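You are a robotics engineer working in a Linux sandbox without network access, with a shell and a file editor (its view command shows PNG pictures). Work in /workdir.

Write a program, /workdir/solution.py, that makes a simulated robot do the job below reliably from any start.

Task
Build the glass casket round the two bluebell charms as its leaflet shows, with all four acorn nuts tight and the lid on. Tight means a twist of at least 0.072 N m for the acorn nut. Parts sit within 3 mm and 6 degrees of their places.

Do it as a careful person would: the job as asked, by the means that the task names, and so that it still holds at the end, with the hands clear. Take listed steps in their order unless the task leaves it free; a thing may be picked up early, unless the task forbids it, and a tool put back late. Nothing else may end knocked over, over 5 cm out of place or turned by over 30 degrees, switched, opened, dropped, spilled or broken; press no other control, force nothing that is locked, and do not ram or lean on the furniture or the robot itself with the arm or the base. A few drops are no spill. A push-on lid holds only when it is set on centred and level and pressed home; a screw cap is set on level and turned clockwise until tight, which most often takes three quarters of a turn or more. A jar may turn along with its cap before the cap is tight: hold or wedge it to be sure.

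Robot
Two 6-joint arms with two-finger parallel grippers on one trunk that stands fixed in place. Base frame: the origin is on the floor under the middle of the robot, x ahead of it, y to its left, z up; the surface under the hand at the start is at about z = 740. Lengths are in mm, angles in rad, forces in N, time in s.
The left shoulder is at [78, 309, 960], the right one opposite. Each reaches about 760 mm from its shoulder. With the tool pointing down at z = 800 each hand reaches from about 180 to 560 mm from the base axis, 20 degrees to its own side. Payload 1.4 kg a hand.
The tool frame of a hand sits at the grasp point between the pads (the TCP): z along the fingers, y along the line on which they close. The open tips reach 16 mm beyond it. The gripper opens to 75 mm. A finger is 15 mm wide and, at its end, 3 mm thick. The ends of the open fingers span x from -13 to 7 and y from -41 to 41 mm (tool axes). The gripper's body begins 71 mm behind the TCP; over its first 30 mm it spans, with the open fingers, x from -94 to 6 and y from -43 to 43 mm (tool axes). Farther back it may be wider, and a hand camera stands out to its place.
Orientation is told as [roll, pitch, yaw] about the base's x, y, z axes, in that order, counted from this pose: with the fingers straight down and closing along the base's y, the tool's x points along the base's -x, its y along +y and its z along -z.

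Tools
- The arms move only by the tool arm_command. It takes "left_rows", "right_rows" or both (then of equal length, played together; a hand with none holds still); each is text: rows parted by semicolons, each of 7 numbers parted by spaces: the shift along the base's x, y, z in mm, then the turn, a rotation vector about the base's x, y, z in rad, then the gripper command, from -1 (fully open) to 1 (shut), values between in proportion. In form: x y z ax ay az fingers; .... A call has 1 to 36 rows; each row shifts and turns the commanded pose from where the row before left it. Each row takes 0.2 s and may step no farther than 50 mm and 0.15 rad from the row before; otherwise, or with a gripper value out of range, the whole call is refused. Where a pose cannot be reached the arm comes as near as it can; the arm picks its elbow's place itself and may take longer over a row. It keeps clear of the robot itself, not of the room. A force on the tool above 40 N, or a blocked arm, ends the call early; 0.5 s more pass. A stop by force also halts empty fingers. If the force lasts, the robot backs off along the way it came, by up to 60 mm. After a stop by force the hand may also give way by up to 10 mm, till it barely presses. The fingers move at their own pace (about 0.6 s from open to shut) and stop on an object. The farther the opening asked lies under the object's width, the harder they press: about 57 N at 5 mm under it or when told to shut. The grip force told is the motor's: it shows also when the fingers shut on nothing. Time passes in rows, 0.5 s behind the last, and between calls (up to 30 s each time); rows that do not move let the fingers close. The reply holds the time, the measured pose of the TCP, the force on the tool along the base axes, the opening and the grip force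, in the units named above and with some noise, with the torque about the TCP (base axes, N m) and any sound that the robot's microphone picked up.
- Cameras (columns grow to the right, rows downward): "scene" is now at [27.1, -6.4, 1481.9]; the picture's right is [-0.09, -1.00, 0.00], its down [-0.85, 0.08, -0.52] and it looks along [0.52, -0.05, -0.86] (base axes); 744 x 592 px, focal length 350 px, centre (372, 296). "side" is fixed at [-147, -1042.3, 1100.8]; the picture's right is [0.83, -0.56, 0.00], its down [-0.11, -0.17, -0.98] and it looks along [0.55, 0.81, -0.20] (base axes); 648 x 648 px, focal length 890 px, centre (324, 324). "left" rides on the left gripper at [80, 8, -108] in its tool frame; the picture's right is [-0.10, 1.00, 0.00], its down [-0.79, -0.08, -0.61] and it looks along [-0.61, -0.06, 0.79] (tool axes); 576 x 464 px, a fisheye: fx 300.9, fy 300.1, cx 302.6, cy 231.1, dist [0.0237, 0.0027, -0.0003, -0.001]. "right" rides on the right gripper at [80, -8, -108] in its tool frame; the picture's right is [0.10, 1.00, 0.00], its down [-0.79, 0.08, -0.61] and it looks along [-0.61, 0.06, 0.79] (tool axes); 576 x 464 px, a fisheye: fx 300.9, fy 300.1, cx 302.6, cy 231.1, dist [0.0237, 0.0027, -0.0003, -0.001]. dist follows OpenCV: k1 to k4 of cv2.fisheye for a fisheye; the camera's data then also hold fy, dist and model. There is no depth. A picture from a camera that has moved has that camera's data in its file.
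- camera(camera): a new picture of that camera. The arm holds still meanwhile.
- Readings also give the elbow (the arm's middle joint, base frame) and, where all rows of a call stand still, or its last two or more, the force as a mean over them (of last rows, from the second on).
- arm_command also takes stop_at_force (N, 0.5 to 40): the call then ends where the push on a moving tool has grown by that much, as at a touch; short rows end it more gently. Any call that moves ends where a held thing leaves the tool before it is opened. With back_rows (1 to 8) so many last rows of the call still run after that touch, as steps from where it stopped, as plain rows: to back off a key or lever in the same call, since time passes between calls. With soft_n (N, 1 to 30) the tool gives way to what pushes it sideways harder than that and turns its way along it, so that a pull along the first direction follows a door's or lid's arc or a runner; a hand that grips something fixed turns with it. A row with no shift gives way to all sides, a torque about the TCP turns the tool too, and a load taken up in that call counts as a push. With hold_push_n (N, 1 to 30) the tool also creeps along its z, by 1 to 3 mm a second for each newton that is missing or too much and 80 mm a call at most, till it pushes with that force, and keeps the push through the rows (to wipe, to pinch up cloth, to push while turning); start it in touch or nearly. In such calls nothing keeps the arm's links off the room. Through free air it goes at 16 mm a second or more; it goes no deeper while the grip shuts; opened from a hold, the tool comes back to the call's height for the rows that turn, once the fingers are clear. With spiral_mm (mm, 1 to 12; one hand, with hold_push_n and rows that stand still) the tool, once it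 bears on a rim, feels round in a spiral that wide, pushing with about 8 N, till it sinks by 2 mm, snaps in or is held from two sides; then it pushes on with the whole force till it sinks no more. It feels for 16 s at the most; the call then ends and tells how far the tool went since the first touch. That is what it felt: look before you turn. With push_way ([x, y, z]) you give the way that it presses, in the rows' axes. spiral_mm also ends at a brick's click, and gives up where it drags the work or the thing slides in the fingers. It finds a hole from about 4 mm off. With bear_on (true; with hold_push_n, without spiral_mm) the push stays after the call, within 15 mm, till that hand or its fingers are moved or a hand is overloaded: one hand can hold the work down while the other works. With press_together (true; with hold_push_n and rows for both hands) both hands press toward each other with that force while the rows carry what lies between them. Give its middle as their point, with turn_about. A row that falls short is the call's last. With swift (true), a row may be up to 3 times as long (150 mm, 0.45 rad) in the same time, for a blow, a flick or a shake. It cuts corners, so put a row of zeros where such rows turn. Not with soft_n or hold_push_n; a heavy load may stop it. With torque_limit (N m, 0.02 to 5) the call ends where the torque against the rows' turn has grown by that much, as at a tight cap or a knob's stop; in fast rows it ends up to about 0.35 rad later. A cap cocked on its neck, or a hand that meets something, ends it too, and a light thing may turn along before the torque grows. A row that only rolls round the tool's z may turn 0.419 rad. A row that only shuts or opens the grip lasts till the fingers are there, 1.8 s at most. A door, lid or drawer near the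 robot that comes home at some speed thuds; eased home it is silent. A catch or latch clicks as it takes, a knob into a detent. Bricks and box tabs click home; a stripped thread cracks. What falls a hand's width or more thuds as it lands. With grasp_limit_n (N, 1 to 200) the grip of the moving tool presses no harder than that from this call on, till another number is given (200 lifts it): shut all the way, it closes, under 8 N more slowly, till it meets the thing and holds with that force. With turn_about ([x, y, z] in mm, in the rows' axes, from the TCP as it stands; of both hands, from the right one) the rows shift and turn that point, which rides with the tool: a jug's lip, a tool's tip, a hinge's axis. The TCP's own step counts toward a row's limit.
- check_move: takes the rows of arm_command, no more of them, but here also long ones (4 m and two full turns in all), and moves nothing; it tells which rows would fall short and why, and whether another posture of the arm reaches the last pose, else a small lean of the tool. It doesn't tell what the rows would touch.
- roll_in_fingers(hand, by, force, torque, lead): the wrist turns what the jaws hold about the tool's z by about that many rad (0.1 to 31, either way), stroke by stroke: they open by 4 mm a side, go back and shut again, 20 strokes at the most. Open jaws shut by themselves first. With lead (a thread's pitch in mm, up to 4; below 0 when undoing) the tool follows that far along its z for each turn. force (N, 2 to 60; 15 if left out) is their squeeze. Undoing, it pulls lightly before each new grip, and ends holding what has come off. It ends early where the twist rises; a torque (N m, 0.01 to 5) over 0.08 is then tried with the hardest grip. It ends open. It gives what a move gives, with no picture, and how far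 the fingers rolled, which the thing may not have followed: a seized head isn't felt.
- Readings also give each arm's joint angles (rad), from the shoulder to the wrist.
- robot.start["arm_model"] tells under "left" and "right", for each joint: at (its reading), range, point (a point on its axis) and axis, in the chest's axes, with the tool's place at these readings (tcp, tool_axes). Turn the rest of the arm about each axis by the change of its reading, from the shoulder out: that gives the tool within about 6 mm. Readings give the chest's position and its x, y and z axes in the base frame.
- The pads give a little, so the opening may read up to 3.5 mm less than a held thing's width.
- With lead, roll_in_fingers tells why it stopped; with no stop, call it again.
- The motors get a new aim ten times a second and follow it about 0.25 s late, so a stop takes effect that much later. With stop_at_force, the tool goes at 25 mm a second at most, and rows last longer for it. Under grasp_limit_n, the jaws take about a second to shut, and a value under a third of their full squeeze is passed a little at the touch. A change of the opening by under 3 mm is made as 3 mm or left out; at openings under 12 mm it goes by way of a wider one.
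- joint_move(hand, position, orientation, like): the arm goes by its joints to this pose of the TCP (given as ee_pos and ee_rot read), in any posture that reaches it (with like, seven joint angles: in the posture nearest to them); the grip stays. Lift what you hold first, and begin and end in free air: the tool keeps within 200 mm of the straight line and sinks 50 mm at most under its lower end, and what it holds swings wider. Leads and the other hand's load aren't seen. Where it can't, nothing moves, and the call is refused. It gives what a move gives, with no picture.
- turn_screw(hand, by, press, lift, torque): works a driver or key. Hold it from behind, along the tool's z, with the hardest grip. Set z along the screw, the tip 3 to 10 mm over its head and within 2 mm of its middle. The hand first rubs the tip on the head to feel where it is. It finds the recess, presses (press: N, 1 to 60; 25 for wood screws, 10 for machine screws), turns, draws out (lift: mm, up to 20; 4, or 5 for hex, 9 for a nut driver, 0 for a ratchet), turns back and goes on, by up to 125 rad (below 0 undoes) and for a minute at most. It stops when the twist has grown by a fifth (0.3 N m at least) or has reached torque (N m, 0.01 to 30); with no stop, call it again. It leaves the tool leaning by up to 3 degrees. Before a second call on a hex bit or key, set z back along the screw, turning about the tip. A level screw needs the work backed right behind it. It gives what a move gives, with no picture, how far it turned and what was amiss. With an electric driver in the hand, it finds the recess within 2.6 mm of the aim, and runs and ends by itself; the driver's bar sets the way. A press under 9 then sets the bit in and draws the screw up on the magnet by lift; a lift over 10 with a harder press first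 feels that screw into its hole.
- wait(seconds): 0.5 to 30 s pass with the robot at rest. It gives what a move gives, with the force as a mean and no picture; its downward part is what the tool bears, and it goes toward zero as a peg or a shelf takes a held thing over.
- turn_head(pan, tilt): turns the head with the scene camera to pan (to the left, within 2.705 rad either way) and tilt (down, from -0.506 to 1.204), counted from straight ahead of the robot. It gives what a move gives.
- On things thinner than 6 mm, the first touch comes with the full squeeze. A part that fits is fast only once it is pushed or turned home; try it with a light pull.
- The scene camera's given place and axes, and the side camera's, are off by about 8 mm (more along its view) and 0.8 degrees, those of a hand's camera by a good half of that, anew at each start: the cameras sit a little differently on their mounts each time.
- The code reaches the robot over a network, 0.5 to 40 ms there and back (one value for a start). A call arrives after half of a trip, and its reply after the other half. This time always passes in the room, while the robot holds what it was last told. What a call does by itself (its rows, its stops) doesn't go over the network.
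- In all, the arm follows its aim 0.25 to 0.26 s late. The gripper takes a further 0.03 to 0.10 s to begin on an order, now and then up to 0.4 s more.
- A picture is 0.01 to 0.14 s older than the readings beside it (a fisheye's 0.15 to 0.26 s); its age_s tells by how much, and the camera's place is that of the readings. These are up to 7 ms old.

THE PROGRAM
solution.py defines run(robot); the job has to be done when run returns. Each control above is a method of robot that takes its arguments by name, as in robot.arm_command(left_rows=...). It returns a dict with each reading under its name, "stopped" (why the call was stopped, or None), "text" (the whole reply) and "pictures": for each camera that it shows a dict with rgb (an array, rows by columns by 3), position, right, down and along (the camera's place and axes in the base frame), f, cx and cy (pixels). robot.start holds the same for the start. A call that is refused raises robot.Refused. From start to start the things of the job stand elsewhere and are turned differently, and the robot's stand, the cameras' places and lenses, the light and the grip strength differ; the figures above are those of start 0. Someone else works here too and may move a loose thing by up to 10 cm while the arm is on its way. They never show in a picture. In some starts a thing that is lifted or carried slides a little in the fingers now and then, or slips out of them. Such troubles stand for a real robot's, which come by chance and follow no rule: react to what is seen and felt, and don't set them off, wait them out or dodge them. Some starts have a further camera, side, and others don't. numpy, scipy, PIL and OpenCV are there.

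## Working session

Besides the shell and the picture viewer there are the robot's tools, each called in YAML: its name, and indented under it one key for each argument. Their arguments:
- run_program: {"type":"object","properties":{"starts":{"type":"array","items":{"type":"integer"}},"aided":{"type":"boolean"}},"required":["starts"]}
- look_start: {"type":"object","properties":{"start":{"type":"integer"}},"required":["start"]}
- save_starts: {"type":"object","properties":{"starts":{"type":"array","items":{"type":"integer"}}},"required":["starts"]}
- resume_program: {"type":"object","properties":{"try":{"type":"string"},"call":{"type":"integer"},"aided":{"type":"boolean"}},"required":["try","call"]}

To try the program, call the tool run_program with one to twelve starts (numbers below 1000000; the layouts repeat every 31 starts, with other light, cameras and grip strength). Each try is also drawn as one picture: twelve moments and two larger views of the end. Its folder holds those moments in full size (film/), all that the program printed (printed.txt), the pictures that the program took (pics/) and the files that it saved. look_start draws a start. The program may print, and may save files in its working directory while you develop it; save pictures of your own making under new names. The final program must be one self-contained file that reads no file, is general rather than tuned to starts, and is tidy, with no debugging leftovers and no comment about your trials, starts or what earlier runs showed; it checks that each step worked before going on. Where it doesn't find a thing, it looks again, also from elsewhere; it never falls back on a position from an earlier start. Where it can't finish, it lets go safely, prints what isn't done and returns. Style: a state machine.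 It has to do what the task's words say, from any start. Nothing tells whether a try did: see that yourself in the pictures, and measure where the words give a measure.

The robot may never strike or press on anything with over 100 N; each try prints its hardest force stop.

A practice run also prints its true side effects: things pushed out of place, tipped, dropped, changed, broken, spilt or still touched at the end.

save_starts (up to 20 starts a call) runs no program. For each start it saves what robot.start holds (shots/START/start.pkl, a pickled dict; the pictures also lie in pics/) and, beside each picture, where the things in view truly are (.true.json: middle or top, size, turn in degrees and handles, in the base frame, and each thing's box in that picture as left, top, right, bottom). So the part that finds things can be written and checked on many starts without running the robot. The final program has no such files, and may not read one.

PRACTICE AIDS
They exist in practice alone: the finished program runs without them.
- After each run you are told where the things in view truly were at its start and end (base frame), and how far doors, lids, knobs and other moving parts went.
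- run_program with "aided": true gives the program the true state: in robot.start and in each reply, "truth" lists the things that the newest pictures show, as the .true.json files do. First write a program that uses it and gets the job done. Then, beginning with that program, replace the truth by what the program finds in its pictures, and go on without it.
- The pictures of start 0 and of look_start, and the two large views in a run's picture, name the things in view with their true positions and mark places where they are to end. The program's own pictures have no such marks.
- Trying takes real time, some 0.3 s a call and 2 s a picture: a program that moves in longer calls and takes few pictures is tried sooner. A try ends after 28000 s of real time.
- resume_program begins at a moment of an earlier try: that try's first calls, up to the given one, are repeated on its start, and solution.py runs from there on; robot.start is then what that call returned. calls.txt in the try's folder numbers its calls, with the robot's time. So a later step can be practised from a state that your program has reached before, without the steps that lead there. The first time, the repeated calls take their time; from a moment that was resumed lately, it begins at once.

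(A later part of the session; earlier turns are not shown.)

run_program:
  starts: [32,35,36,41,43,46,47,48,50,53,56,57]
  aided: true

```text
start 32: the program ran to its end; ended at 98 s after 45 calls; force stops 0; side effects: none; picture: runs/030_start32/film.png
truly, at the start (base frame, mm): casket base middle [561.0, 133.0, 773.0], turned 59.0 degrees; velvet cushion middle [403.0, 164.0, 746.0], turned 27.0 degrees; bluebell charm middle [355.0, -48.0, 746.0], turned 84.0 degrees; bluebell charm middle [773.0, -202.0, 752.0], turned 159.0 degrees; long pane middle [611.0, 360.0, 771.0], turned -77.0 degrees; short pane middle [564.0, 349.0, 771.0], turned -77.0 degrees; long pane middle [517.0, 338.0, 771.0], turned -77.0 degrees; short pane middle [470.0, 327.0, 771.0], turned -77.0 degrees; casket rim middle [569.0, -56.0, 759.0], turned -96.0 degrees; casket lid middle [449.0, -59.0, 753.0], turned -92.0 degrees; acorn nut middle [344.0, -1.0, 747.0], turned 157.0 degrees; acorn nut middle [373.0, -114.0, 747.0], turned -128.0 degrees; acorn nut middle [368.0, 93.0, 747.0], turned -3.0 degrees; acorn nut middle [548.0, -251.0, 746.0], turned -130.0 degrees; fluted bead middle [460.0, -295.0, 752.0], turned 0.0 degrees; rim board middle [569.0, -56.0, 748.0], turned -96.0 degrees
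truly, at the end (base frame, mm): casket base middle [561.0, 133.0, 773.0], turned 59.0 degrees; velvet cushion middle [403.0, 164.0, 746.0], turned 27.0 degrees; bluebell charm middle [355.0, -48.0, 746.0], turned 84.0 degrees; bluebell charm middle [773.0, -202.0, 752.0], turned 159.0 degrees; long pane middle [611.0, 360.0, 771.0], turned -77.0 degrees; short pane middle [564.0, 349.0, 771.0], turned -77.0 degrees; long pane middle [517.0, 338.0, 771.0], turned -77.0 degrees; short pane middle [470.0, 327.0, 771.0], turned -77.0 degrees; casket rim middle [569.0, -56.0, 759.0], turned -96.0 degrees; casket lid middle [449.0, -59.0, 753.0], turned -92.0 degrees; acorn nut middle [344.0, -1.0, 747.0], turned 157.0 degrees; acorn nut middle [373.0, -114.0, 747.0], turned -128.0 degrees; acorn nut middle [368.0, 93.0, 747.0], turned -3.0 degrees; acorn nut middle [548.0, -251.0, 746.0], turned -130.0 degrees; acorn board middle [629.0, -210.0, 744.0], turned -94.0 degrees; barrel bead middle [570.0, -295.0, 756.0], turned 0.0 degrees
[45] 0 1
ear = sorted(self.strangers(views[-1], thing)[0], key=lambda entry: norm(entry[1] - thing.middle))
                  ~~~~~~~~~~~~~~^^^^^^^^^^^^^^^^^^
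  File "solution.py", line 1745, in strangers
    chart = chart_of(self.scene, view, [thing for thing in self.scene.things if thing not in low], 3 if close else 1)
  File "solution.py", line 1338, in chart_of
    return Chart(view.without(*bodies, margin=margin), GRID[scene.free_around(GRID) > 15])
  File "solution.py", line 1206, in __init__
    raise Trouble("the table is not in the picture")
<run_path>.Trouble: the table is not in the picture

start 35: the program ran to its end; ended at 165 s after 69 calls; force stops 0; side effects: none; picture: runs/030_start35/film.png
truly, at the start (base frame, mm): casket base middle [598.0, 63.0, 773.0], turned 75.0 degrees; velvet cushion middle [402.0, 65.0, 746.0], turned -5.0 degrees; bluebell charm middle [572.0, -293.0, 754.0], turned 177.0 degrees; bluebell charm middle [539.0, -181.0, 746.0], turned -171.0 degrees; long pane middle [584.0, 233.0, 771.0], turned -96.0 degrees; short pane middle [536.0, 238.0, 771.0], turned -96.0 degrees; long pane middle [488.0, 243.0, 771.0], turned -96.0 degrees; short pane middle [440.0, 248.0, 771.0], turned -96.0 degrees; casket rim middle [637.0, -138.0, 759.0], turned -93.0 degrees; casket lid middle [429.0, -169.0, 753.0], turned 113.0 degrees; acorn nut middle [476.0, -39.0, 747.0], turned 80.0 degrees; acorn nut middle [492.0, 13.0, 747.0], turned 168.0 degrees; acorn nut middle [383.0, -331.0, 747.0], turned -23.0 degrees; acorn nut middle [784.0, -171.0, 747.0], turned 112.0 degrees; fluted bead middle [510.0, -395.0, 752.0], turned 0.0 degrees; pane board middle [512.0, 241.0, 750.0], turned -96.0 degrees
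truly, at the end (base frame, mm): casket base middle [598.0, 63.0, 773.0], turned 75.0 degrees; velvet cushion middle [402.0, 65.0, 746.0], turned -5.0 degrees; bluebell charm middle [572.0, -293.0, 754.0], turned 177.0 degrees; bluebell charm middle [539.0, -181.0, 746.0], turned -171.0 degrees; long pane middle [584.0, 233.0, 771.0], turned -96.0 degrees; short pane middle [536.0, 238.0, 771.0], turned -96.0 degrees; long pane middle [488.0, 243.0, 771.0], turned -96.0 degrees; short pane middle [440.0, 248.0, 771.0], turned -96.0 degrees; casket rim middle [637.0, -138.0, 759.0], turned -93.0 degrees; casket lid middle [429.0, -169.0, 753.0], turned 113.0 degrees; acorn nut middle [476.0, -39.0, 747.0], turned 80.0 degrees; acorn nut middle [492.0, 13.0, 747.0], turned 168.0 degrees; acorn nut middle [383.0, -331.0, 747.0], turned -23.0 degrees; acorn nut middle [784.0, -171.0, 747.0], turned 112.0 degrees; rim board middle [637.0, -138.0, 748.0], turned -93.0 degrees; acorn board middle [598.0, -316.0, 744.0], turned -89.0 degrees
[69] 4 2

start 36: the program ran to its end; ended at 188 s after 80 calls; force stops 0; side effects: none; picture: runs/030_start36/film.png
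truly, at the start (base frame, mm): casket base middle [518.0, -110.0, 773.0], turned 74.0 degrees; velvet cushion middle [429.0, 38.0, 746.0], turned 167.0 degrees; bluebell charm middle [192.0, -229.0, 754.0], turned -46.0 degrees; bluebell charm middle [301.0, -411.0, 754.0], turned -113.0 degrees; long pane middle [694.0, 50.0, 771.0], turned -121.0 degrees; short pane middle [653.0, 74.0, 771.0], turned -121.0 degrees; long pane middle [611.0, 99.0, 771.0], turned -121.0 degrees; short pane middle [570.0, 123.0, 771.0], turned -121.0 degrees; casket rim middle [390.0, -267.0, 759.0], turned -133.0 degrees; casket lid middle [326.0, -156.0, 753.0], turned -132.0 degrees; acorn nut middle [402.0, -449.0, 747.0], turned 19.0 degrees; acorn nut middle [305.0, -47.0, 747.0], turned 100.0 degrees; acorn nut middle [517.0, -472.0, 747.0], turned 44.0 degrees; acorn nut middle [349.0, 1.0, 747.0], turned 81.0 degrees; acorn board middle [258.0, -343.0, 744.0], turned -137.0 degrees; rim board middle [390.0, -267.0, 748.0], turned -133.0 degrees
truly, at the end (base frame, mm): casket base middle [518.0, -110.0, 773.0], turned 74.0 degrees; velvet cushion middle [429.0, 38.0, 746.0], turned 167.0 degrees; bluebell charm middle [192.0, -229.0, 754.0], turned -46.0 degrees; bluebell charm middle [301.0, -411.0, 754.0], turned -113.0 degrees; long pane middle [694.0, 50.0, 771.0], turned -121.0 degrees; short pane middle [653.0, 74.0, 771.0], turned -121.0 degrees; long pane middle [611.0, 99.0, 771.0], turned -121.0 degrees; short pane middle [570.0, 123.0, 771.0], turned -121.0 degrees; casket rim middle [390.0, -267.0, 759.0], turned -133.0 degrees; casket lid middle [326.0, -156.0, 753.0], turned -132.0 degrees; acorn nut middle [402.0, -449.0, 747.0], turned 19.0 degrees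; acorn nut middle [305.0, -47.0, 747.0], turned 100.0 degrees; acorn nut middle [349.0, 1.0, 747.0], turned 81.0 degrees; rim board middle [390.0, -267.0, 748.0], turned -133.0 degrees; casket leaflet middle [677.0, -264.0, 873.0], turned -134.0 degrees; acorn board middle [258.0, -343.0, 744.0], turned -137.0 degrees
[80] 5 1
^^^^^^^^^^^^^^^^^^^^^^^^^
  File "solution.py", line 1790, in search_table
    self.take_in(kind, place)
    ~~~~~~~~~~~~^^^^^^^^^^^^^
  File "solution.py", line 1797, in take_in
    self.study(thing)
    ~~~~~~~~~~^^^^^^^
  File "solution.py", line 1810, in study
    arm.travel(arm.viewpoint(thing.middle, turn, distance=55, aside=(0, 0)))
               ~~~~~~~~~~~~~^^^^^^^^^^^^^^^^^^^^^^^^^^^^^^^^^^^^^^^^^^^^^^^
  File "solution.py", line 1148, in viewpoint
    raise Trouble("the %s hand finds no place to look from" % self.name)
<run_path>.Trouble: the right hand finds no place to look from

start 41: the program ran to its end; ended at 113 s after 51 calls; force stops 0; side effects: none; picture: runs/030_start41/film.png
truly, at the start (base frame, mm): casket base middle [540.0, 98.0, 773.0], turned 154.0 degrees; velvet cushion middle [354.0, -28.0, 746.0], turned 97.0 degrees; bluebell charm middle [389.0, -338.0, 746.0], turned -98.0 degrees; bluebell charm middle [763.0, -210.0, 746.0], turned -137.0 degrees; long pane middle [561.0, 268.0, 771.0], turned -111.0 degrees; short pane middle [517.0, 285.0, 771.0], turned -111.0 degrees; long pane middle [472.0, 302.0, 771.0], turned -111.0 degrees; short pane middle [427.0, 320.0, 771.0], turned -111.0 degrees; casket rim middle [577.0, -115.0, 759.0], turned -85.0 degrees; casket lid middle [451.0, -50.0, 753.0], turned -94.0 degrees; acorn nut middle [320.0, -201.0, 747.0], turned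 -25.0 degrees; acorn nut middle [759.0, -273.0, 747.0], turned -25.0 degrees; acorn nut middle [449.0, -151.0, 747.0], turned -97.0 degrees; acorn nut middle [417.0, -255.0, 755.0], turned 83.0 degrees; glass pearl middle [460.0, -445.0, 755.0], turned 0.0 degrees; faceted bead middle [460.0, -395.0, 758.0], turned 0.0 degrees
truly, at the end (base frame, mm): casket base middle [540.0, 98.0, 773.0], turned 154.0 degrees; velvet cushion middle [354.0, -28.0, 746.0], turned 97.0 degrees; bluebell charm middle [389.0, -338.0, 746.0], turned -98.0 degrees; bluebell charm middle [763.0, -210.0, 746.0], turned -137.0 degrees; long pane middle [561.0, 268.0, 771.0], turned -111.0 degrees; short pane middle [517.0, 285.0, 771.0], turned -111.0 degrees; long pane middle [472.0, 302.0, 771.0], turned -111.0 degrees; short pane middle [427.0, 320.0, 771.0], turned -111.0 degrees; casket rim middle [577.0, -115.0, 759.0], turned -85.0 degrees; casket lid middle [451.0, -50.0, 753.0], turned -94.0 degrees; acorn nut middle [320.0, -201.0, 747.0], turned -25.0 degrees; acorn nut middle [759.0, -273.0, 747.0], turned -25.0 degrees; acorn nut middle [449.0, -151.0, 747.0], turned -97.0 degrees; acorn nut middle [417.0, -255.0, 755.0], turned 83.0 degrees; rim board middle [577.0, -115.0, 748.0], turned -85.0 degrees; barrel bead middle [570.0, -345.0, 756.0], turned 0.0 degrees
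[51] 0 2
ear = sorted(self.strangers(views[-1], thing)[0], key=lambda entry: norm(entry[1] - thing.middle))
                  ~~~~~~~~~~~~~~^^^^^^^^^^^^^^^^^^
  File "solution.py", line 1745, in strangers
    chart = chart_of(self.scene, view, [thing for thing in self.scene.things if thing not in low], 3 if close else 1)
  File "solution.py", line 1338, in chart_of
    return Chart(view.without(*bodies, margin=margin), GRID[scene.free_around(GRID) > 15])
  File "solution.py", line 1206, in __init__
    raise Trouble("the table is not in the picture")
<run_path>.Trouble: the table is not in the picture

start 43: the program ran to its end; ended at 95 s after 48 calls; force stops 0; side effects: none; picture: runs/030_start43/film.png
truly, at the start (base frame, mm): casket base middle [535.0, 160.0, 773.0], turned -141.0 degrees; velvet cushion middle [371.0, 222.0, 746.0], turned 11.0 degrees; bluebell charm middle [754.0, -188.0, 746.0], turned -42.0 degrees; bluebell charm middle [325.0, -215.0, 746.0], turned -156.0 degrees; long pane middle [610.0, 367.0, 771.0], turned -81.0 degrees; short pane middle [563.0, 359.0, 771.0], turned -81.0 degrees; long pane middle [515.0, 351.0, 771.0], turned -81.0 degrees; short pane middle [468.0, 344.0, 771.0], turned -81.0 degrees; casket rim middle [593.0, -22.0, 759.0], turned -86.0 degrees; casket lid middle [428.0, -35.0, 753.0], turned 1.0 degrees; acorn nut middle [452.0, -102.0, 747.0], turned 48.0 degrees; acorn nut middle [346.0, 72.0, 747.0], turned -172.0 degrees; acorn nut middle [343.0, -325.0, 747.0], turned 172.0 degrees; acorn nut middle [499.0, -112.0, 747.0], turned -49.0 degrees; acorn board middle [510.0, -195.0, 744.0], turned -90.0 degrees; pane board middle [539.0, 355.0, 750.0], turned -81.0 degrees
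truly, at the end (base frame, mm): casket base middle [535.0, 160.0, 773.0], turned -141.0 degrees; velvet cushion middle [371.0, 222.0, 746.0], turned 11.0 degrees; bluebell charm middle [754.0, -188.0, 746.0], turned -42.0 degrees; bluebell charm middle [325.0, -215.0, 746.0], turned -156.0 degrees; long pane middle [610.0, 367.0, 771.0], turned -81.0 degrees; short pane middle [563.0, 359.0, 771.0], turned -81.0 degrees; long pane middle [515.0, 351.0, 771.0], turned -81.0 degrees; short pane middle [468.0, 344.0, 771.0], turned -81.0 degrees; casket rim middle [593.0, -22.0, 759.0], turned -86.0 degrees; casket lid middle [428.0, -35.0, 753.0], turned 1.0 degrees; acorn nut middle [452.0, -102.0, 747.0], turned 48.0 degrees; acorn nut middle [346.0, 72.0, 747.0], turned -172.0 degrees; acorn nut middle [343.0, -325.0, 747.0], turned 172.0 degrees; acorn nut middle [499.0, -112.0, 747.0], turned -49.0 degrees; barrel bead middle [570.0, -295.0, 756.0], turned 0.0 degrees; acorn board middle [510.0, -195.0, 744.0], turned -90.0 degrees
[48] 0 1
ear = sorted(self.strangers(views[-1], thing)[0], key=lambda entry: norm(entry[1] - thing.middle))
                  ~~~~~~~~~~~~~~^^^^^^^^^^^^^^^^^^
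  File "solution.py", line 1745, in strangers
    chart = chart_of(self.scene, view, [thing for thing in self.scene.things if thing not in low], 3 if close else 1)
  File "solution.py", line 1338, in chart_of
    return Chart(view.without(*bodies, margin=margin), GRID[scene.free_around(GRID) > 15])
  File "solution.py", line 1206, in __init__
    raise Trouble("the table is not in the picture")
<run_path>.Trouble: the table is not in the picture

start 46: the program ran to its end; ended at 147 s after 67 calls; force stops 0; side effects: none; picture: runs/030_start46/film.png
truly, at the start (base frame, mm): casket base middle [526.0, 35.0, 773.0], turned 49.0 degrees; velvet cushion middle [341.0, 202.0, 746.0], turned 115.0 degrees; bluebell charm middle [340.0, -389.0, 746.0], turned -143.0 degrees; bluebell charm middle [467.0, -141.0, 746.0], turned 94.0 degrees; long pane middle [585.0, 260.0, 771.0], turned -71.0 degrees; short pane middle [540.0, 244.0, 771.0], turned -71.0 degrees; long pane middle [494.0, 228.0, 771.0], turned -71.0 degrees; short pane middle [449.0, 212.0, 771.0], turned -71.0 degrees; casket rim middle [575.0, -161.0, 759.0], turned -95.0 degrees; casket lid middle [353.0, -133.0, 753.0], turned 118.0 degrees; acorn nut middle [438.0, -89.0, 747.0], turned 93.0 degrees; acorn nut middle [343.0, -16.0, 747.0], turned -49.0 degrees; acorn nut middle [334.0, -270.0, 747.0], turned -165.0 degrees; acorn nut middle [750.0, -249.0, 747.0], turned 173.0 degrees; acorn board middle [510.0, -295.0, 744.0], turned -90.0 degrees; fluted bead middle [460.0, -395.0, 752.0], turned 0.0 degrees
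truly, at the end (base frame, mm): casket base middle [526.0, 35.0, 773.0], turned 49.0 degrees; velvet cushion middle [341.0, 202.0, 746.0], turned 115.0 degrees; bluebell charm middle [340.0, -389.0, 746.0], turned -143.0 degrees; bluebell charm middle [467.0, -141.0, 746.0], turned 94.0 degrees; long pane middle [585.0, 260.0, 771.0], turned -71.0 degrees; short pane middle [540.0, 244.0, 771.0], turned -71.0 degrees; long pane middle [494.0, 228.0, 771.0], turned -71.0 degrees; short pane middle [449.0, 212.0, 771.0], turned -71.0 degrees; casket rim middle [575.0, -161.0, 759.0], turned -95.0 degrees; casket lid middle [353.0, -133.0, 753.0], turned 118.0 degrees; acorn nut middle [438.0, -89.0, 747.0], turned 93.0 degrees; acorn nut middle [343.0, -16.0, 747.0], turned -49.0 degrees; acorn nut middle [334.0, -270.0, 747.0], turned -165.0 degrees; acorn nut middle [750.0, -249.0, 747.0], turned 173.0 degrees; rim board middle [575.0, -161.0, 748.0], turned -95.0 degrees; pane board middle [517.0, 236.0, 750.0], turned -71.0 degrees
[67] 4 2

start 47: the program ran to its end; ended at 147 s after 67 calls; force stops 0; side effects: none; picture: runs/030_start47/film.png
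truly, at the start (base frame, mm): casket base middle [548.0, 65.0, 773.0], turned -81.0 degrees; velvet cushion middle [363.0, 63.0, 746.0], turned 22.0 degrees; bluebell charm middle [383.0, -329.0, 746.0], turned -131.0 degrees; bluebell charm middle [588.0, -226.0, 754.0], turned -123.0 degrees; long pane middle [566.0, 270.0, 771.0], turned -85.0 degrees; short pane middle [518.0, 266.0, 771.0], turned -85.0 degrees; long pane middle [471.0, 262.0, 771.0], turned -85.0 degrees; short pane middle [423.0, 258.0, 771.0], turned -85.0 degrees; casket rim middle [585.0, -105.0, 759.0], turned -90.0 degrees; casket lid middle [399.0, -58.0, 753.0], turned -25.0 degrees; acorn nut middle [753.0, -327.0, 747.0], turned 106.0 degrees; acorn nut middle [333.0, -222.0, 747.0], turned 81.0 degrees; acorn nut middle [484.0, -154.0, 747.0], turned 34.0 degrees; acorn nut middle [384.0, -166.0, 747.0], turned 55.0 degrees; glass pearl middle [460.0, -445.0, 755.0], turned 0.0 degrees; faceted bead middle [460.0, -395.0, 758.0], turned 0.0 degrees
truly, at the end (base frame, mm): casket base middle [548.0, 65.0, 773.0], turned -81.0 degrees; velvet cushion middle [363.0, 63.0, 746.0], turned 22.0 degrees; bluebell charm middle [383.0, -329.0, 746.0], turned -131.0 degrees; bluebell charm middle [588.0, -226.0, 754.0], turned -123.0 degrees; long pane middle [566.0, 270.0, 771.0], turned -85.0 degrees; short pane middle [518.0, 266.0, 771.0], turned -85.0 degrees; long pane middle [471.0, 262.0, 771.0], turned -85.0 degrees; short pane middle [423.0, 258.0, 771.0], turned -85.0 degrees; casket rim middle [585.0, -105.0, 759.0], turned -90.0 degrees; casket lid middle [399.0, -58.0, 753.0], turned -25.0 degrees; acorn nut middle [753.0, -327.0, 747.0], turned 106.0 degrees; acorn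 nut middle [333.0, -222.0, 747.0], turned 81.0 degrees; acorn nut middle [419.0, -132.0, 746.0], turned 132.0 degrees; acorn nut middle [384.0, -166.0, 747.0], turned 55.0 degrees; barrel bead middle [570.0, -345.0, 756.0], turned 0.0 degrees; fluted bead middle [570.0, -395.0, 752.0], turned 0.0 degrees
[67] 3 2
ear = sorted(self.strangers(views[-1], thing)[0], key=lambda entry: norm(entry[1] - thing.middle))
                  ~~~~~~~~~~~~~~^^^^^^^^^^^^^^^^^^
  File "solution.py", line 1745, in strangers
    chart = chart_of(self.scene, view, [thing for thing in self.scene.things if thing not in low], 3 if close else 1)
  File "solution.py", line 1338, in chart_of
    return Chart(view.without(*bodies, margin=margin), GRID[scene.free_around(GRID) > 15])
  File "solution.py", line 1206, in __init__
    raise Trouble("the table is not in the picture")
<run_path>.Trouble: the table is not in the picture

start 48: the program ran to its end; ended at 249 s after 107 calls; force stops 0; side effects: none; picture: runs/030_start48/film.png
truly, at the start (base frame, mm): casket base middle [525.0, 17.0, 773.0], turned -80.0 degrees; velvet cushion middle [351.0, 33.0, 746.0], turned 123.0 degrees; bluebell charm middle [699.0, -164.0, 746.0], turned -174.0 degrees; bluebell charm middle [644.0, -300.0, 750.0], turned -82.0 degrees; long pane middle [572.0, 185.0, 771.0], turned -115.0 degrees; short pane middle [528.0, 205.0, 771.0], turned -115.0 degrees; long pane middle [485.0, 225.0, 771.0], turned -115.0 degrees; short pane middle [441.0, 245.0, 771.0], turned -115.0 degrees; casket rim middle [567.0, -164.0, 759.0], turned -90.0 degrees; casket lid middle [415.0, -123.0, 753.0], turned 179.0 degrees; acorn nut middle [360.0, -435.0, 747.0], turned -175.0 degrees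; acorn nut middle [450.0, -210.0, 747.0], turned -62.0 degrees; acorn nut middle [445.0, -298.0, 755.0], turned 39.0 degrees; acorn nut middle [400.0, -394.0, 747.0], turned 119.0 degrees; acorn board middle [499.0, -309.0, 744.0], turned -86.0 degrees; rim board middle [567.0, -164.0, 748.0], turned -90.0 degrees
truly, at the end (base frame, mm): casket base middle [525.0, 17.0, 773.0], turned -80.0 degrees; velvet cushion middle [351.0, 33.0, 746.0], turned 123.0 degrees; bluebell charm middle [699.0, -164.0, 746.0], turned -174.0 degrees; bluebell charm middle [644.0, -300.0, 750.0], turned -82.0 degrees; long pane middle [572.0, 185.0, 771.0], turned -115.0 degrees; short pane middle [528.0, 205.0, 771.0], turned -115.0 degrees; long pane middle [485.0, 225.0, 771.0], turned -115.0 degrees; short pane middle [441.0, 245.0, 771.0], turned -115.0 degrees; casket rim middle [567.0, -164.0, 759.0], turned -90.0 degrees; casket lid middle [415.0, -123.0, 753.0], turned 179.0 degrees; acorn nut middle [360.0, -435.0, 747.0], turned -175.0 degrees; acorn nut middle [450.0, -210.0, 747.0], turned -62.0 degrees; acorn nut middle [445.0, -298.0, 755.0], turned 39.0 degrees; acorn nut middle [400.0, -394.0, 747.0], turned 119.0 degrees; pane board middle [506.0, 215.0, 750.0], turned -115.0 degrees; glass pearl middle [460.0, -495.0, 755.0], turned 0.0 degrees
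[107] 5 1
Traceback (most recent call last):
  File "solution.py", line 2045, in run
    try: f(Spy(robot))
         ~^^^^^^^^^^^^
  File "solution.py", line 2080, in run
    try: w.search_table(w.scene.one('nut board').place)
         ~~~~~~~~~~~~~~^^^^^^^^^^^^^^^^^^^^^^^^^^^^^^^^
  File "solution.py", line 1792, in search_table
    raise Trouble("not found: a " + " and a ".join(self.missing()))
<run_path>.Trouble: not found: a charm

start 50: the program ran to its end; ended at 781 s after 307 calls; force stops 0; side effects: none; picture: runs/030_start50/film.png
truly, at the start (base frame, mm): casket base middle [520.0, 120.0, 773.0], turned -86.0 degrees; velvet cushion middle [347.0, 135.0, 746.0], turned 55.0 degrees; bluebell charm middle [361.0, -111.0, 746.0], turned 65.0 degrees; bluebell charm middle [726.0, -136.0, 746.0], turned -61.0 degrees; long pane middle [511.0, 344.0, 771.0], turned -97.0 degrees; short pane middle [463.0, 350.0, 771.0], turned -97.0 degrees; long pane middle [415.0, 356.0, 771.0], turned -97.0 degrees; short pane middle [368.0, 362.0, 771.0], turned -97.0 degrees; casket rim middle [527.0, -47.0, 759.0], turned -86.0 degrees; casket lid middle [340.0, -19.0, 753.0], turned -10.0 degrees; acorn nut middle [362.0, -173.0, 746.0], turned 126.0 degrees; acorn nut middle [302.0, -115.0, 747.0], turned 65.0 degrees; acorn nut middle [557.0, -157.0, 746.0], turned 39.0 degrees; acorn nut middle [435.0, 197.0, 747.0], turned 164.0 degrees; glass pearl middle [410.0, -395.0, 755.0], turned 0.0 degrees; faceted bead middle [410.0, -345.0, 758.0], turned 0.0 degrees
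truly, at the end (base frame, mm): casket base middle [520.0, 120.0, 773.0], turned -86.0 degrees; velvet cushion middle [326.0, 233.0, 746.0], turned 59.0 degrees; bluebell charm middle [361.0, -111.0, 746.0], turned 65.0 degrees; bluebell charm middle [726.0, -136.0, 746.0], turned -61.0 degrees; long pane middle [511.0, 344.0, 771.0], turned -97.0 degrees; short pane middle [463.0, 350.0, 771.0], turned -97.0 degrees; long pane middle [415.0, 356.0, 771.0], turned -97.0 degrees; short pane middle [368.0, 362.0, 771.0], turned -97.0 degrees; casket rim middle [527.0, -47.0, 759.0], turned -86.0 degrees; casket lid middle [340.0, -19.0, 753.0], turned -10.0 degrees; acorn nut middle [362.0, -173.0, 746.0], turned 126.0 degrees; acorn nut middle [302.0, -115.0, 747.0], turned 65.0 degrees; acorn nut middle [557.0, -157.0, 746.0], turned 39.0 degrees; acorn nut middle [435.0, 197.0, 747.0], turned 164.0 degrees; glass pearl middle [410.0, -395.0, 755.0], turned 0.0 degrees; faceted bead middle [410.0, -345.0, 758.0], turned 0.0 degrees
[307] 6 1
Traceback (most recent call last):
  File "solution.py", line 2045, in run
    try: f(Spy(robot))
         ~^^^^^^^^^^^^
  File "solution.py", line 2080, in run
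    try: w.search_table(w.scene.one('nut board').place)
         ~~~~~~~~~~~~~~^^^^^^^^^^^^^^^^^^^^^^^^^^^^^^^^
  File "solution.py", line 1792, in search_table
    raise Trouble("not found: a " + " and a ".join(self.missing()))
<run_path>.Trouble: not found: a charm

start 53: the program ran to its end; ended at 120 s after 54 calls; force stops 0; side effects: none; picture: runs/030_start53/film.png
truly, at the start (base frame, mm): casket base middle [506.0, 47.0, 773.0], turned 134.0 degrees; velvet cushion middle [343.0, 18.0, 746.0], turned 38.0 degrees; bluebell charm middle [640.0, -61.0, 746.0], turned 60.0 degrees; bluebell charm middle [339.0, -229.0, 754.0], turned 19.0 degrees; long pane middle [680.0, 103.0, 771.0], turned -164.0 degrees; short pane middle [667.0, 149.0, 771.0], turned -164.0 degrees; long pane middle [653.0, 196.0, 771.0], turned -164.0 degrees; short pane middle [640.0, 242.0, 771.0], turned -164.0 degrees; casket rim middle [481.0, -205.0, 759.0], turned -135.0 degrees; casket lid middle [409.0, -92.0, 753.0], turned -108.0 degrees; acorn nut middle [519.0, -384.0, 747.0], turned 28.0 degrees; acorn nut middle [518.0, -451.0, 747.0], turned 39.0 degrees; acorn nut middle [285.0, -73.0, 747.0], turned -79.0 degrees; acorn nut middle [545.0, -103.0, 747.0], turned -17.0 degrees; acorn board middle [331.0, -254.0, 744.0], turned -141.0 degrees; rim board middle [481.0, -205.0, 748.0], turned -135.0 degrees
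truly, at the end (base frame, mm): casket base middle [506.0, 47.0, 773.0], turned 134.0 degrees; velvet cushion middle [343.0, 18.0, 746.0], turned 38.0 degrees; bluebell charm middle [714.0, -19.0, 746.0], turned 61.0 degrees; bluebell charm middle [339.0, -229.0, 754.0], turned 19.0 degrees; long pane middle [680.0, 103.0, 771.0], turned -164.0 degrees; short pane middle [667.0, 149.0, 771.0], turned -164.0 degrees; long pane middle [653.0, 196.0, 771.0], turned -164.0 degrees; short pane middle [640.0, 242.0, 771.0], turned -164.0 degrees; casket rim middle [481.0, -205.0, 759.0], turned -135.0 degrees; casket lid middle [409.0, -92.0, 753.0], turned -108.0 degrees; acorn nut middle [519.0, -384.0, 747.0], turned 28.0 degrees; acorn nut middle [518.0, -451.0, 747.0], turned 39.0 degrees; acorn nut middle [285.0, -73.0, 747.0], turned -79.0 degrees; acorn nut middle [545.0, -103.0, 747.0], turned -17.0 degrees; rim board middle [481.0, -205.0, 748.0], turned -135.0 degrees; barrel bead middle [301.0, -364.0, 756.0], turned -45.0 degrees
[54] 1 1
797, in take_in
    self.study(thing)
    ~~~~~~~~~~^^^^^^^
  File "solution.py", line 1810, in study
    arm.travel(arm.viewpoint(thing.middle, turn, distance=55, aside=(0, 0)))
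    ~~~~~~~~~~^^^^^^^^^^^^^^^^^^^^^^^^^^^^^^^^^^^^^^^^^^^^^^^^^^^^^^^^^^^^^^
  File "solution.py", line 1106, in travel
    self._route(goal)
    ~~~~~~~~~~~^^^^^^
  File "solution.py", line 1124, in _route
    raise Trouble("the %s arm was stopped: %s" % (self.name, stopped))
<run_path>.Trouble: the right arm was stopped: stopped in row 29 (right hand): the arm was blocked; the commanded pose is now the measured one

start 56: the program ran to its end; ended at 110 s after 49 calls; force stops 0; side effects: none; picture: runs/030_start56/film.png
truly, at the start (base frame, mm): casket base middle [533.0, 13.0, 773.0], turned 179.0 degrees; velvet cushion middle [398.0, 104.0, 746.0], turned 70.0 degrees; bluebell charm middle [767.0, -330.0, 746.0], turned 167.0 degrees; bluebell charm middle [364.0, -424.0, 746.0], turned 125.0 degrees; long pane middle [624.0, 245.0, 771.0], turned -88.0 degrees; short pane middle [576.0, 244.0, 771.0], turned -88.0 degrees; long pane middle [528.0, 243.0, 771.0], turned -88.0 degrees; short pane middle [480.0, 241.0, 771.0], turned -88.0 degrees; casket rim middle [560.0, -158.0, 759.0], turned -90.0 degrees; casket lid middle [413.0, -120.0, 753.0], turned 7.0 degrees; acorn nut middle [543.0, -283.0, 754.0], turned 47.0 degrees; acorn nut middle [424.0, -26.0, 747.0], turned -6.0 degrees; acorn nut middle [344.0, -216.0, 747.0], turned 88.0 degrees; acorn nut middle [550.0, -334.0, 746.0], turned -67.0 degrees; fluted bead middle [460.0, -395.0, 752.0], turned 0.0 degrees; acorn board middle [537.0, -286.0, 744.0], turned -91.0 degrees
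truly, at the end (base frame, mm): casket base middle [533.0, 13.0, 773.0], turned 179.0 degrees; velvet cushion middle [398.0, 104.0, 746.0], turned 70.0 degrees; bluebell charm middle [767.0, -330.0, 746.0], turned 167.0 degrees; bluebell charm middle [364.0, -424.0, 746.0], turned 125.0 degrees; long pane middle [624.0, 245.0, 771.0], turned -88.0 degrees; short pane middle [576.0, 244.0, 771.0], turned -88.0 degrees; long pane middle [528.0, 243.0, 771.0], turned -88.0 degrees; short pane middle [480.0, 241.0, 771.0], turned -88.0 degrees; casket rim middle [560.0, -158.0, 759.0], turned -90.0 degrees; casket lid middle [413.0, -120.0, 753.0], turned 7.0 degrees; acorn nut middle [543.0, -283.0, 754.0], turned 47.0 degrees; acorn nut middle [424.0, -26.0, 747.0], turned -6.0 degrees; acorn nut middle [344.0, -216.0, 747.0], turned 88.0 degrees; acorn nut middle [550.0, -334.0, 746.0], turned -67.0 degrees; barrel bead middle [570.0, -395.0, 756.0], turned 0.0 degrees; fluted bead middle [570.0, -445.0, 752.0], turned 0.0 degrees
[49] 0 2
ear = sorted(self.strangers(views[-1], thing)[0], key=lambda entry: norm(entry[1] - thing.middle))
                  ~~~~~~~~~~~~~~^^^^^^^^^^^^^^^^^^
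  File "solution.py", line 1745, in strangers
    chart = chart_of(self.scene, view, [thing for thing in self.scene.things if thing not in low], 3 if close else 1)
  File "solution.py", line 1338, in chart_of
    return Chart(view.without(*bodies, margin=margin), GRID[scene.free_around(GRID) > 15])
  File "solution.py", line 1206, in __init__
    raise Trouble("the table is not in the picture")
<run_path>.Trouble: the table is not in the picture

start 57: the program ran to its end; ended at 110 s after 49 calls; force stops 0; side effects: none; picture: runs/030_start57/film.png
truly, at the start (base frame, mm): casket base middle [523.0, 79.0, 773.0], turned 30.0 degrees; velvet cushion middle [378.0, 226.0, 746.0], turned 119.0 degrees; bluebell charm middle [337.0, -283.0, 746.0], turned -12.0 degrees; bluebell charm middle [786.0, -254.0, 746.0], turned -85.0 degrees; long pane middle [618.0, 280.0, 771.0], turned -88.0 degrees; short pane middle [570.0, 278.0, 771.0], turned -88.0 degrees; long pane middle [522.0, 276.0, 771.0], turned -88.0 degrees; short pane middle [474.0, 274.0, 771.0], turned -88.0 degrees; casket rim middle [580.0, -117.0, 759.0], turned -91.0 degrees; casket lid middle [397.0, -108.0, 753.0], turned 127.0 degrees; acorn nut middle [335.0, 48.0, 747.0], turned 99.0 degrees; acorn nut middle [521.0, -263.0, 755.0], turned -59.0 degrees; acorn nut middle [764.0, -185.0, 747.0], turned 42.0 degrees; acorn nut middle [387.0, -259.0, 755.0], turned 88.0 degrees; glass pearl middle [460.0, -445.0, 755.0], turned 0.0 degrees; faceted bead middle [460.0, -395.0, 758.0], turned 0.0 degrees
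truly, at the end (base frame, mm): casket base middle [523.0, 79.0, 773.0], turned 30.0 degrees; velvet cushion middle [378.0, 226.0, 746.0], turned 119.0 degrees; bluebell charm middle [337.0, -283.0, 746.0], turned -12.0 degrees; bluebell charm middle [786.0, -254.0, 746.0], turned -85.0 degrees; long pane middle [618.0, 280.0, 771.0], turned -88.0 degrees; short pane middle [570.0, 278.0, 771.0], turned -88.0 degrees; long pane middle [522.0, 276.0, 771.0], turned -88.0 degrees; short pane middle [474.0, 274.0, 771.0], turned -88.0 degrees; casket rim middle [580.0, -117.0, 759.0], turned -91.0 degrees; casket lid middle [397.0, -108.0, 753.0], turned 127.0 degrees; acorn nut middle [335.0, 48.0, 747.0], turned 99.0 degrees; acorn nut middle [521.0, -263.0, 755.0], turned -59.0 degrees; acorn nut middle [764.0, -185.0, 747.0], turned 42.0 degrees; acorn nut middle [387.0, -259.0, 755.0], turned 88.0 degrees; barrel bead middle [570.0, -345.0, 756.0], turned 0.0 degrees; fluted bead middle [570.0, -395.0, 752.0], turned 0.0 degrees
[49] 0 2
ear = sorted(self.strangers(views[-1], thing)[0], key=lambda entry: norm(entry[1] - thing.middle))
                  ~~~~~~~~~~~~~~^^^^^^^^^^^^^^^^^^
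  File "solution.py", line 1745, in strangers
    chart = chart_of(self.scene, view, [thing for thing in self.scene.things if thing not in low], 3 if close else 1)
  File "solution.py", line 1338, in chart_of
    return Chart(view.without(*bodies, margin=margin), GRID[scene.free_around(GRID) > 15])
  File "solution.py", line 1206, in __init__
    raise Trouble("the table is not in the picture")
<run_path>.Trouble: the table is not in the picture
```

```bash
cd /workdir; ls; wc -l src/*.py dev/*.py *.py; cat build.py
```

```text
an4.py
an5.py
build.py
bund.py
cal1.py
cal2.py
cal3.py
crop.py
dev
ed.py
g_base.pkl
g_base.py
g_fing.pkl
g_fing.py
g_rest.py
kin.py
lib.py
lst.py
mont.py
pics
runs
shots
show.py
solution.py
src
start0
sv.py
t.py
t2.py
zoff.py
   171 src/a_geometry.py
   305 src/b_vision.py
   169 src/c_shapes.py
   278 src/d_arm.py
   225 src/e_scene.py
   174 src/f_chart.py
    63 src/f_sight.py
   101 src/f_small.py
   169 src/g_handling.py
   169 src/g_survey.py
   159 src/h_worker.py
    79 dev/base0.py
    88 dev/dbg.py
    19 dev/e1.py
    47 dev/e2.py
    37 dev/e3.py
    13 dev/e4.py
    32 dev/e5.py
    17 dev/e6.py
   118 dev/fit0.py
    44 dev/vis0.py
    33 dev/x1.py
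    15 dev/x10.py
    23 dev/x11.py
    27 dev/x12.py
    23 dev/x13.py
     7 dev/x14.py
    24 dev/x2.py
    28 dev/x3.py
    27 dev/x4.py
     8 dev/x5.py
    13 dev/x6.py
    23 dev/x7.py
    20 dev/x8.py
    26 dev/x9.py
    15 an4.py
    19 an5.py
    11 build.py
    68 bund.py
    22 cal1.py
    38 cal2.py
    25 cal3.py
    10 crop.py
     2 ed.py
    33 g_base.py
    64 g_fing.py
    53 g_rest.py
    21 kin.py
    70 lib.py
    15 lst.py
    14 mont.py
    10 show.py
  2084 solution.py
    33 sv.py
    10 t.py
    17 t2.py
    17 zoff.py
  5425 total
import sys,glob,base64,zlib,pickle,pickletools
src=''.join(open(f).read() for f in sorted(glob.glob('/workdir/src/*.py')))
extra=''
for n in sys.argv[1:]:
    if n.endswith('.pkl'):
        d=open(n,'rb').read();extra+='\nRESUME=%r\n'%base64.b64encode(zlib.compress(d))
        print('call',next(a for op,a,_ in pickletools.genops(d) if op.name.startswith('BININT')))
    elif '=' in n: extra+='\n'+n+'\n'
    else: extra+='\n\n'+open('/workdir/dev/'+n+'.py').read()
open('/workdir/solution.py','w').write(src+extra)
compile(src+extra,'solution.py','exec')
```

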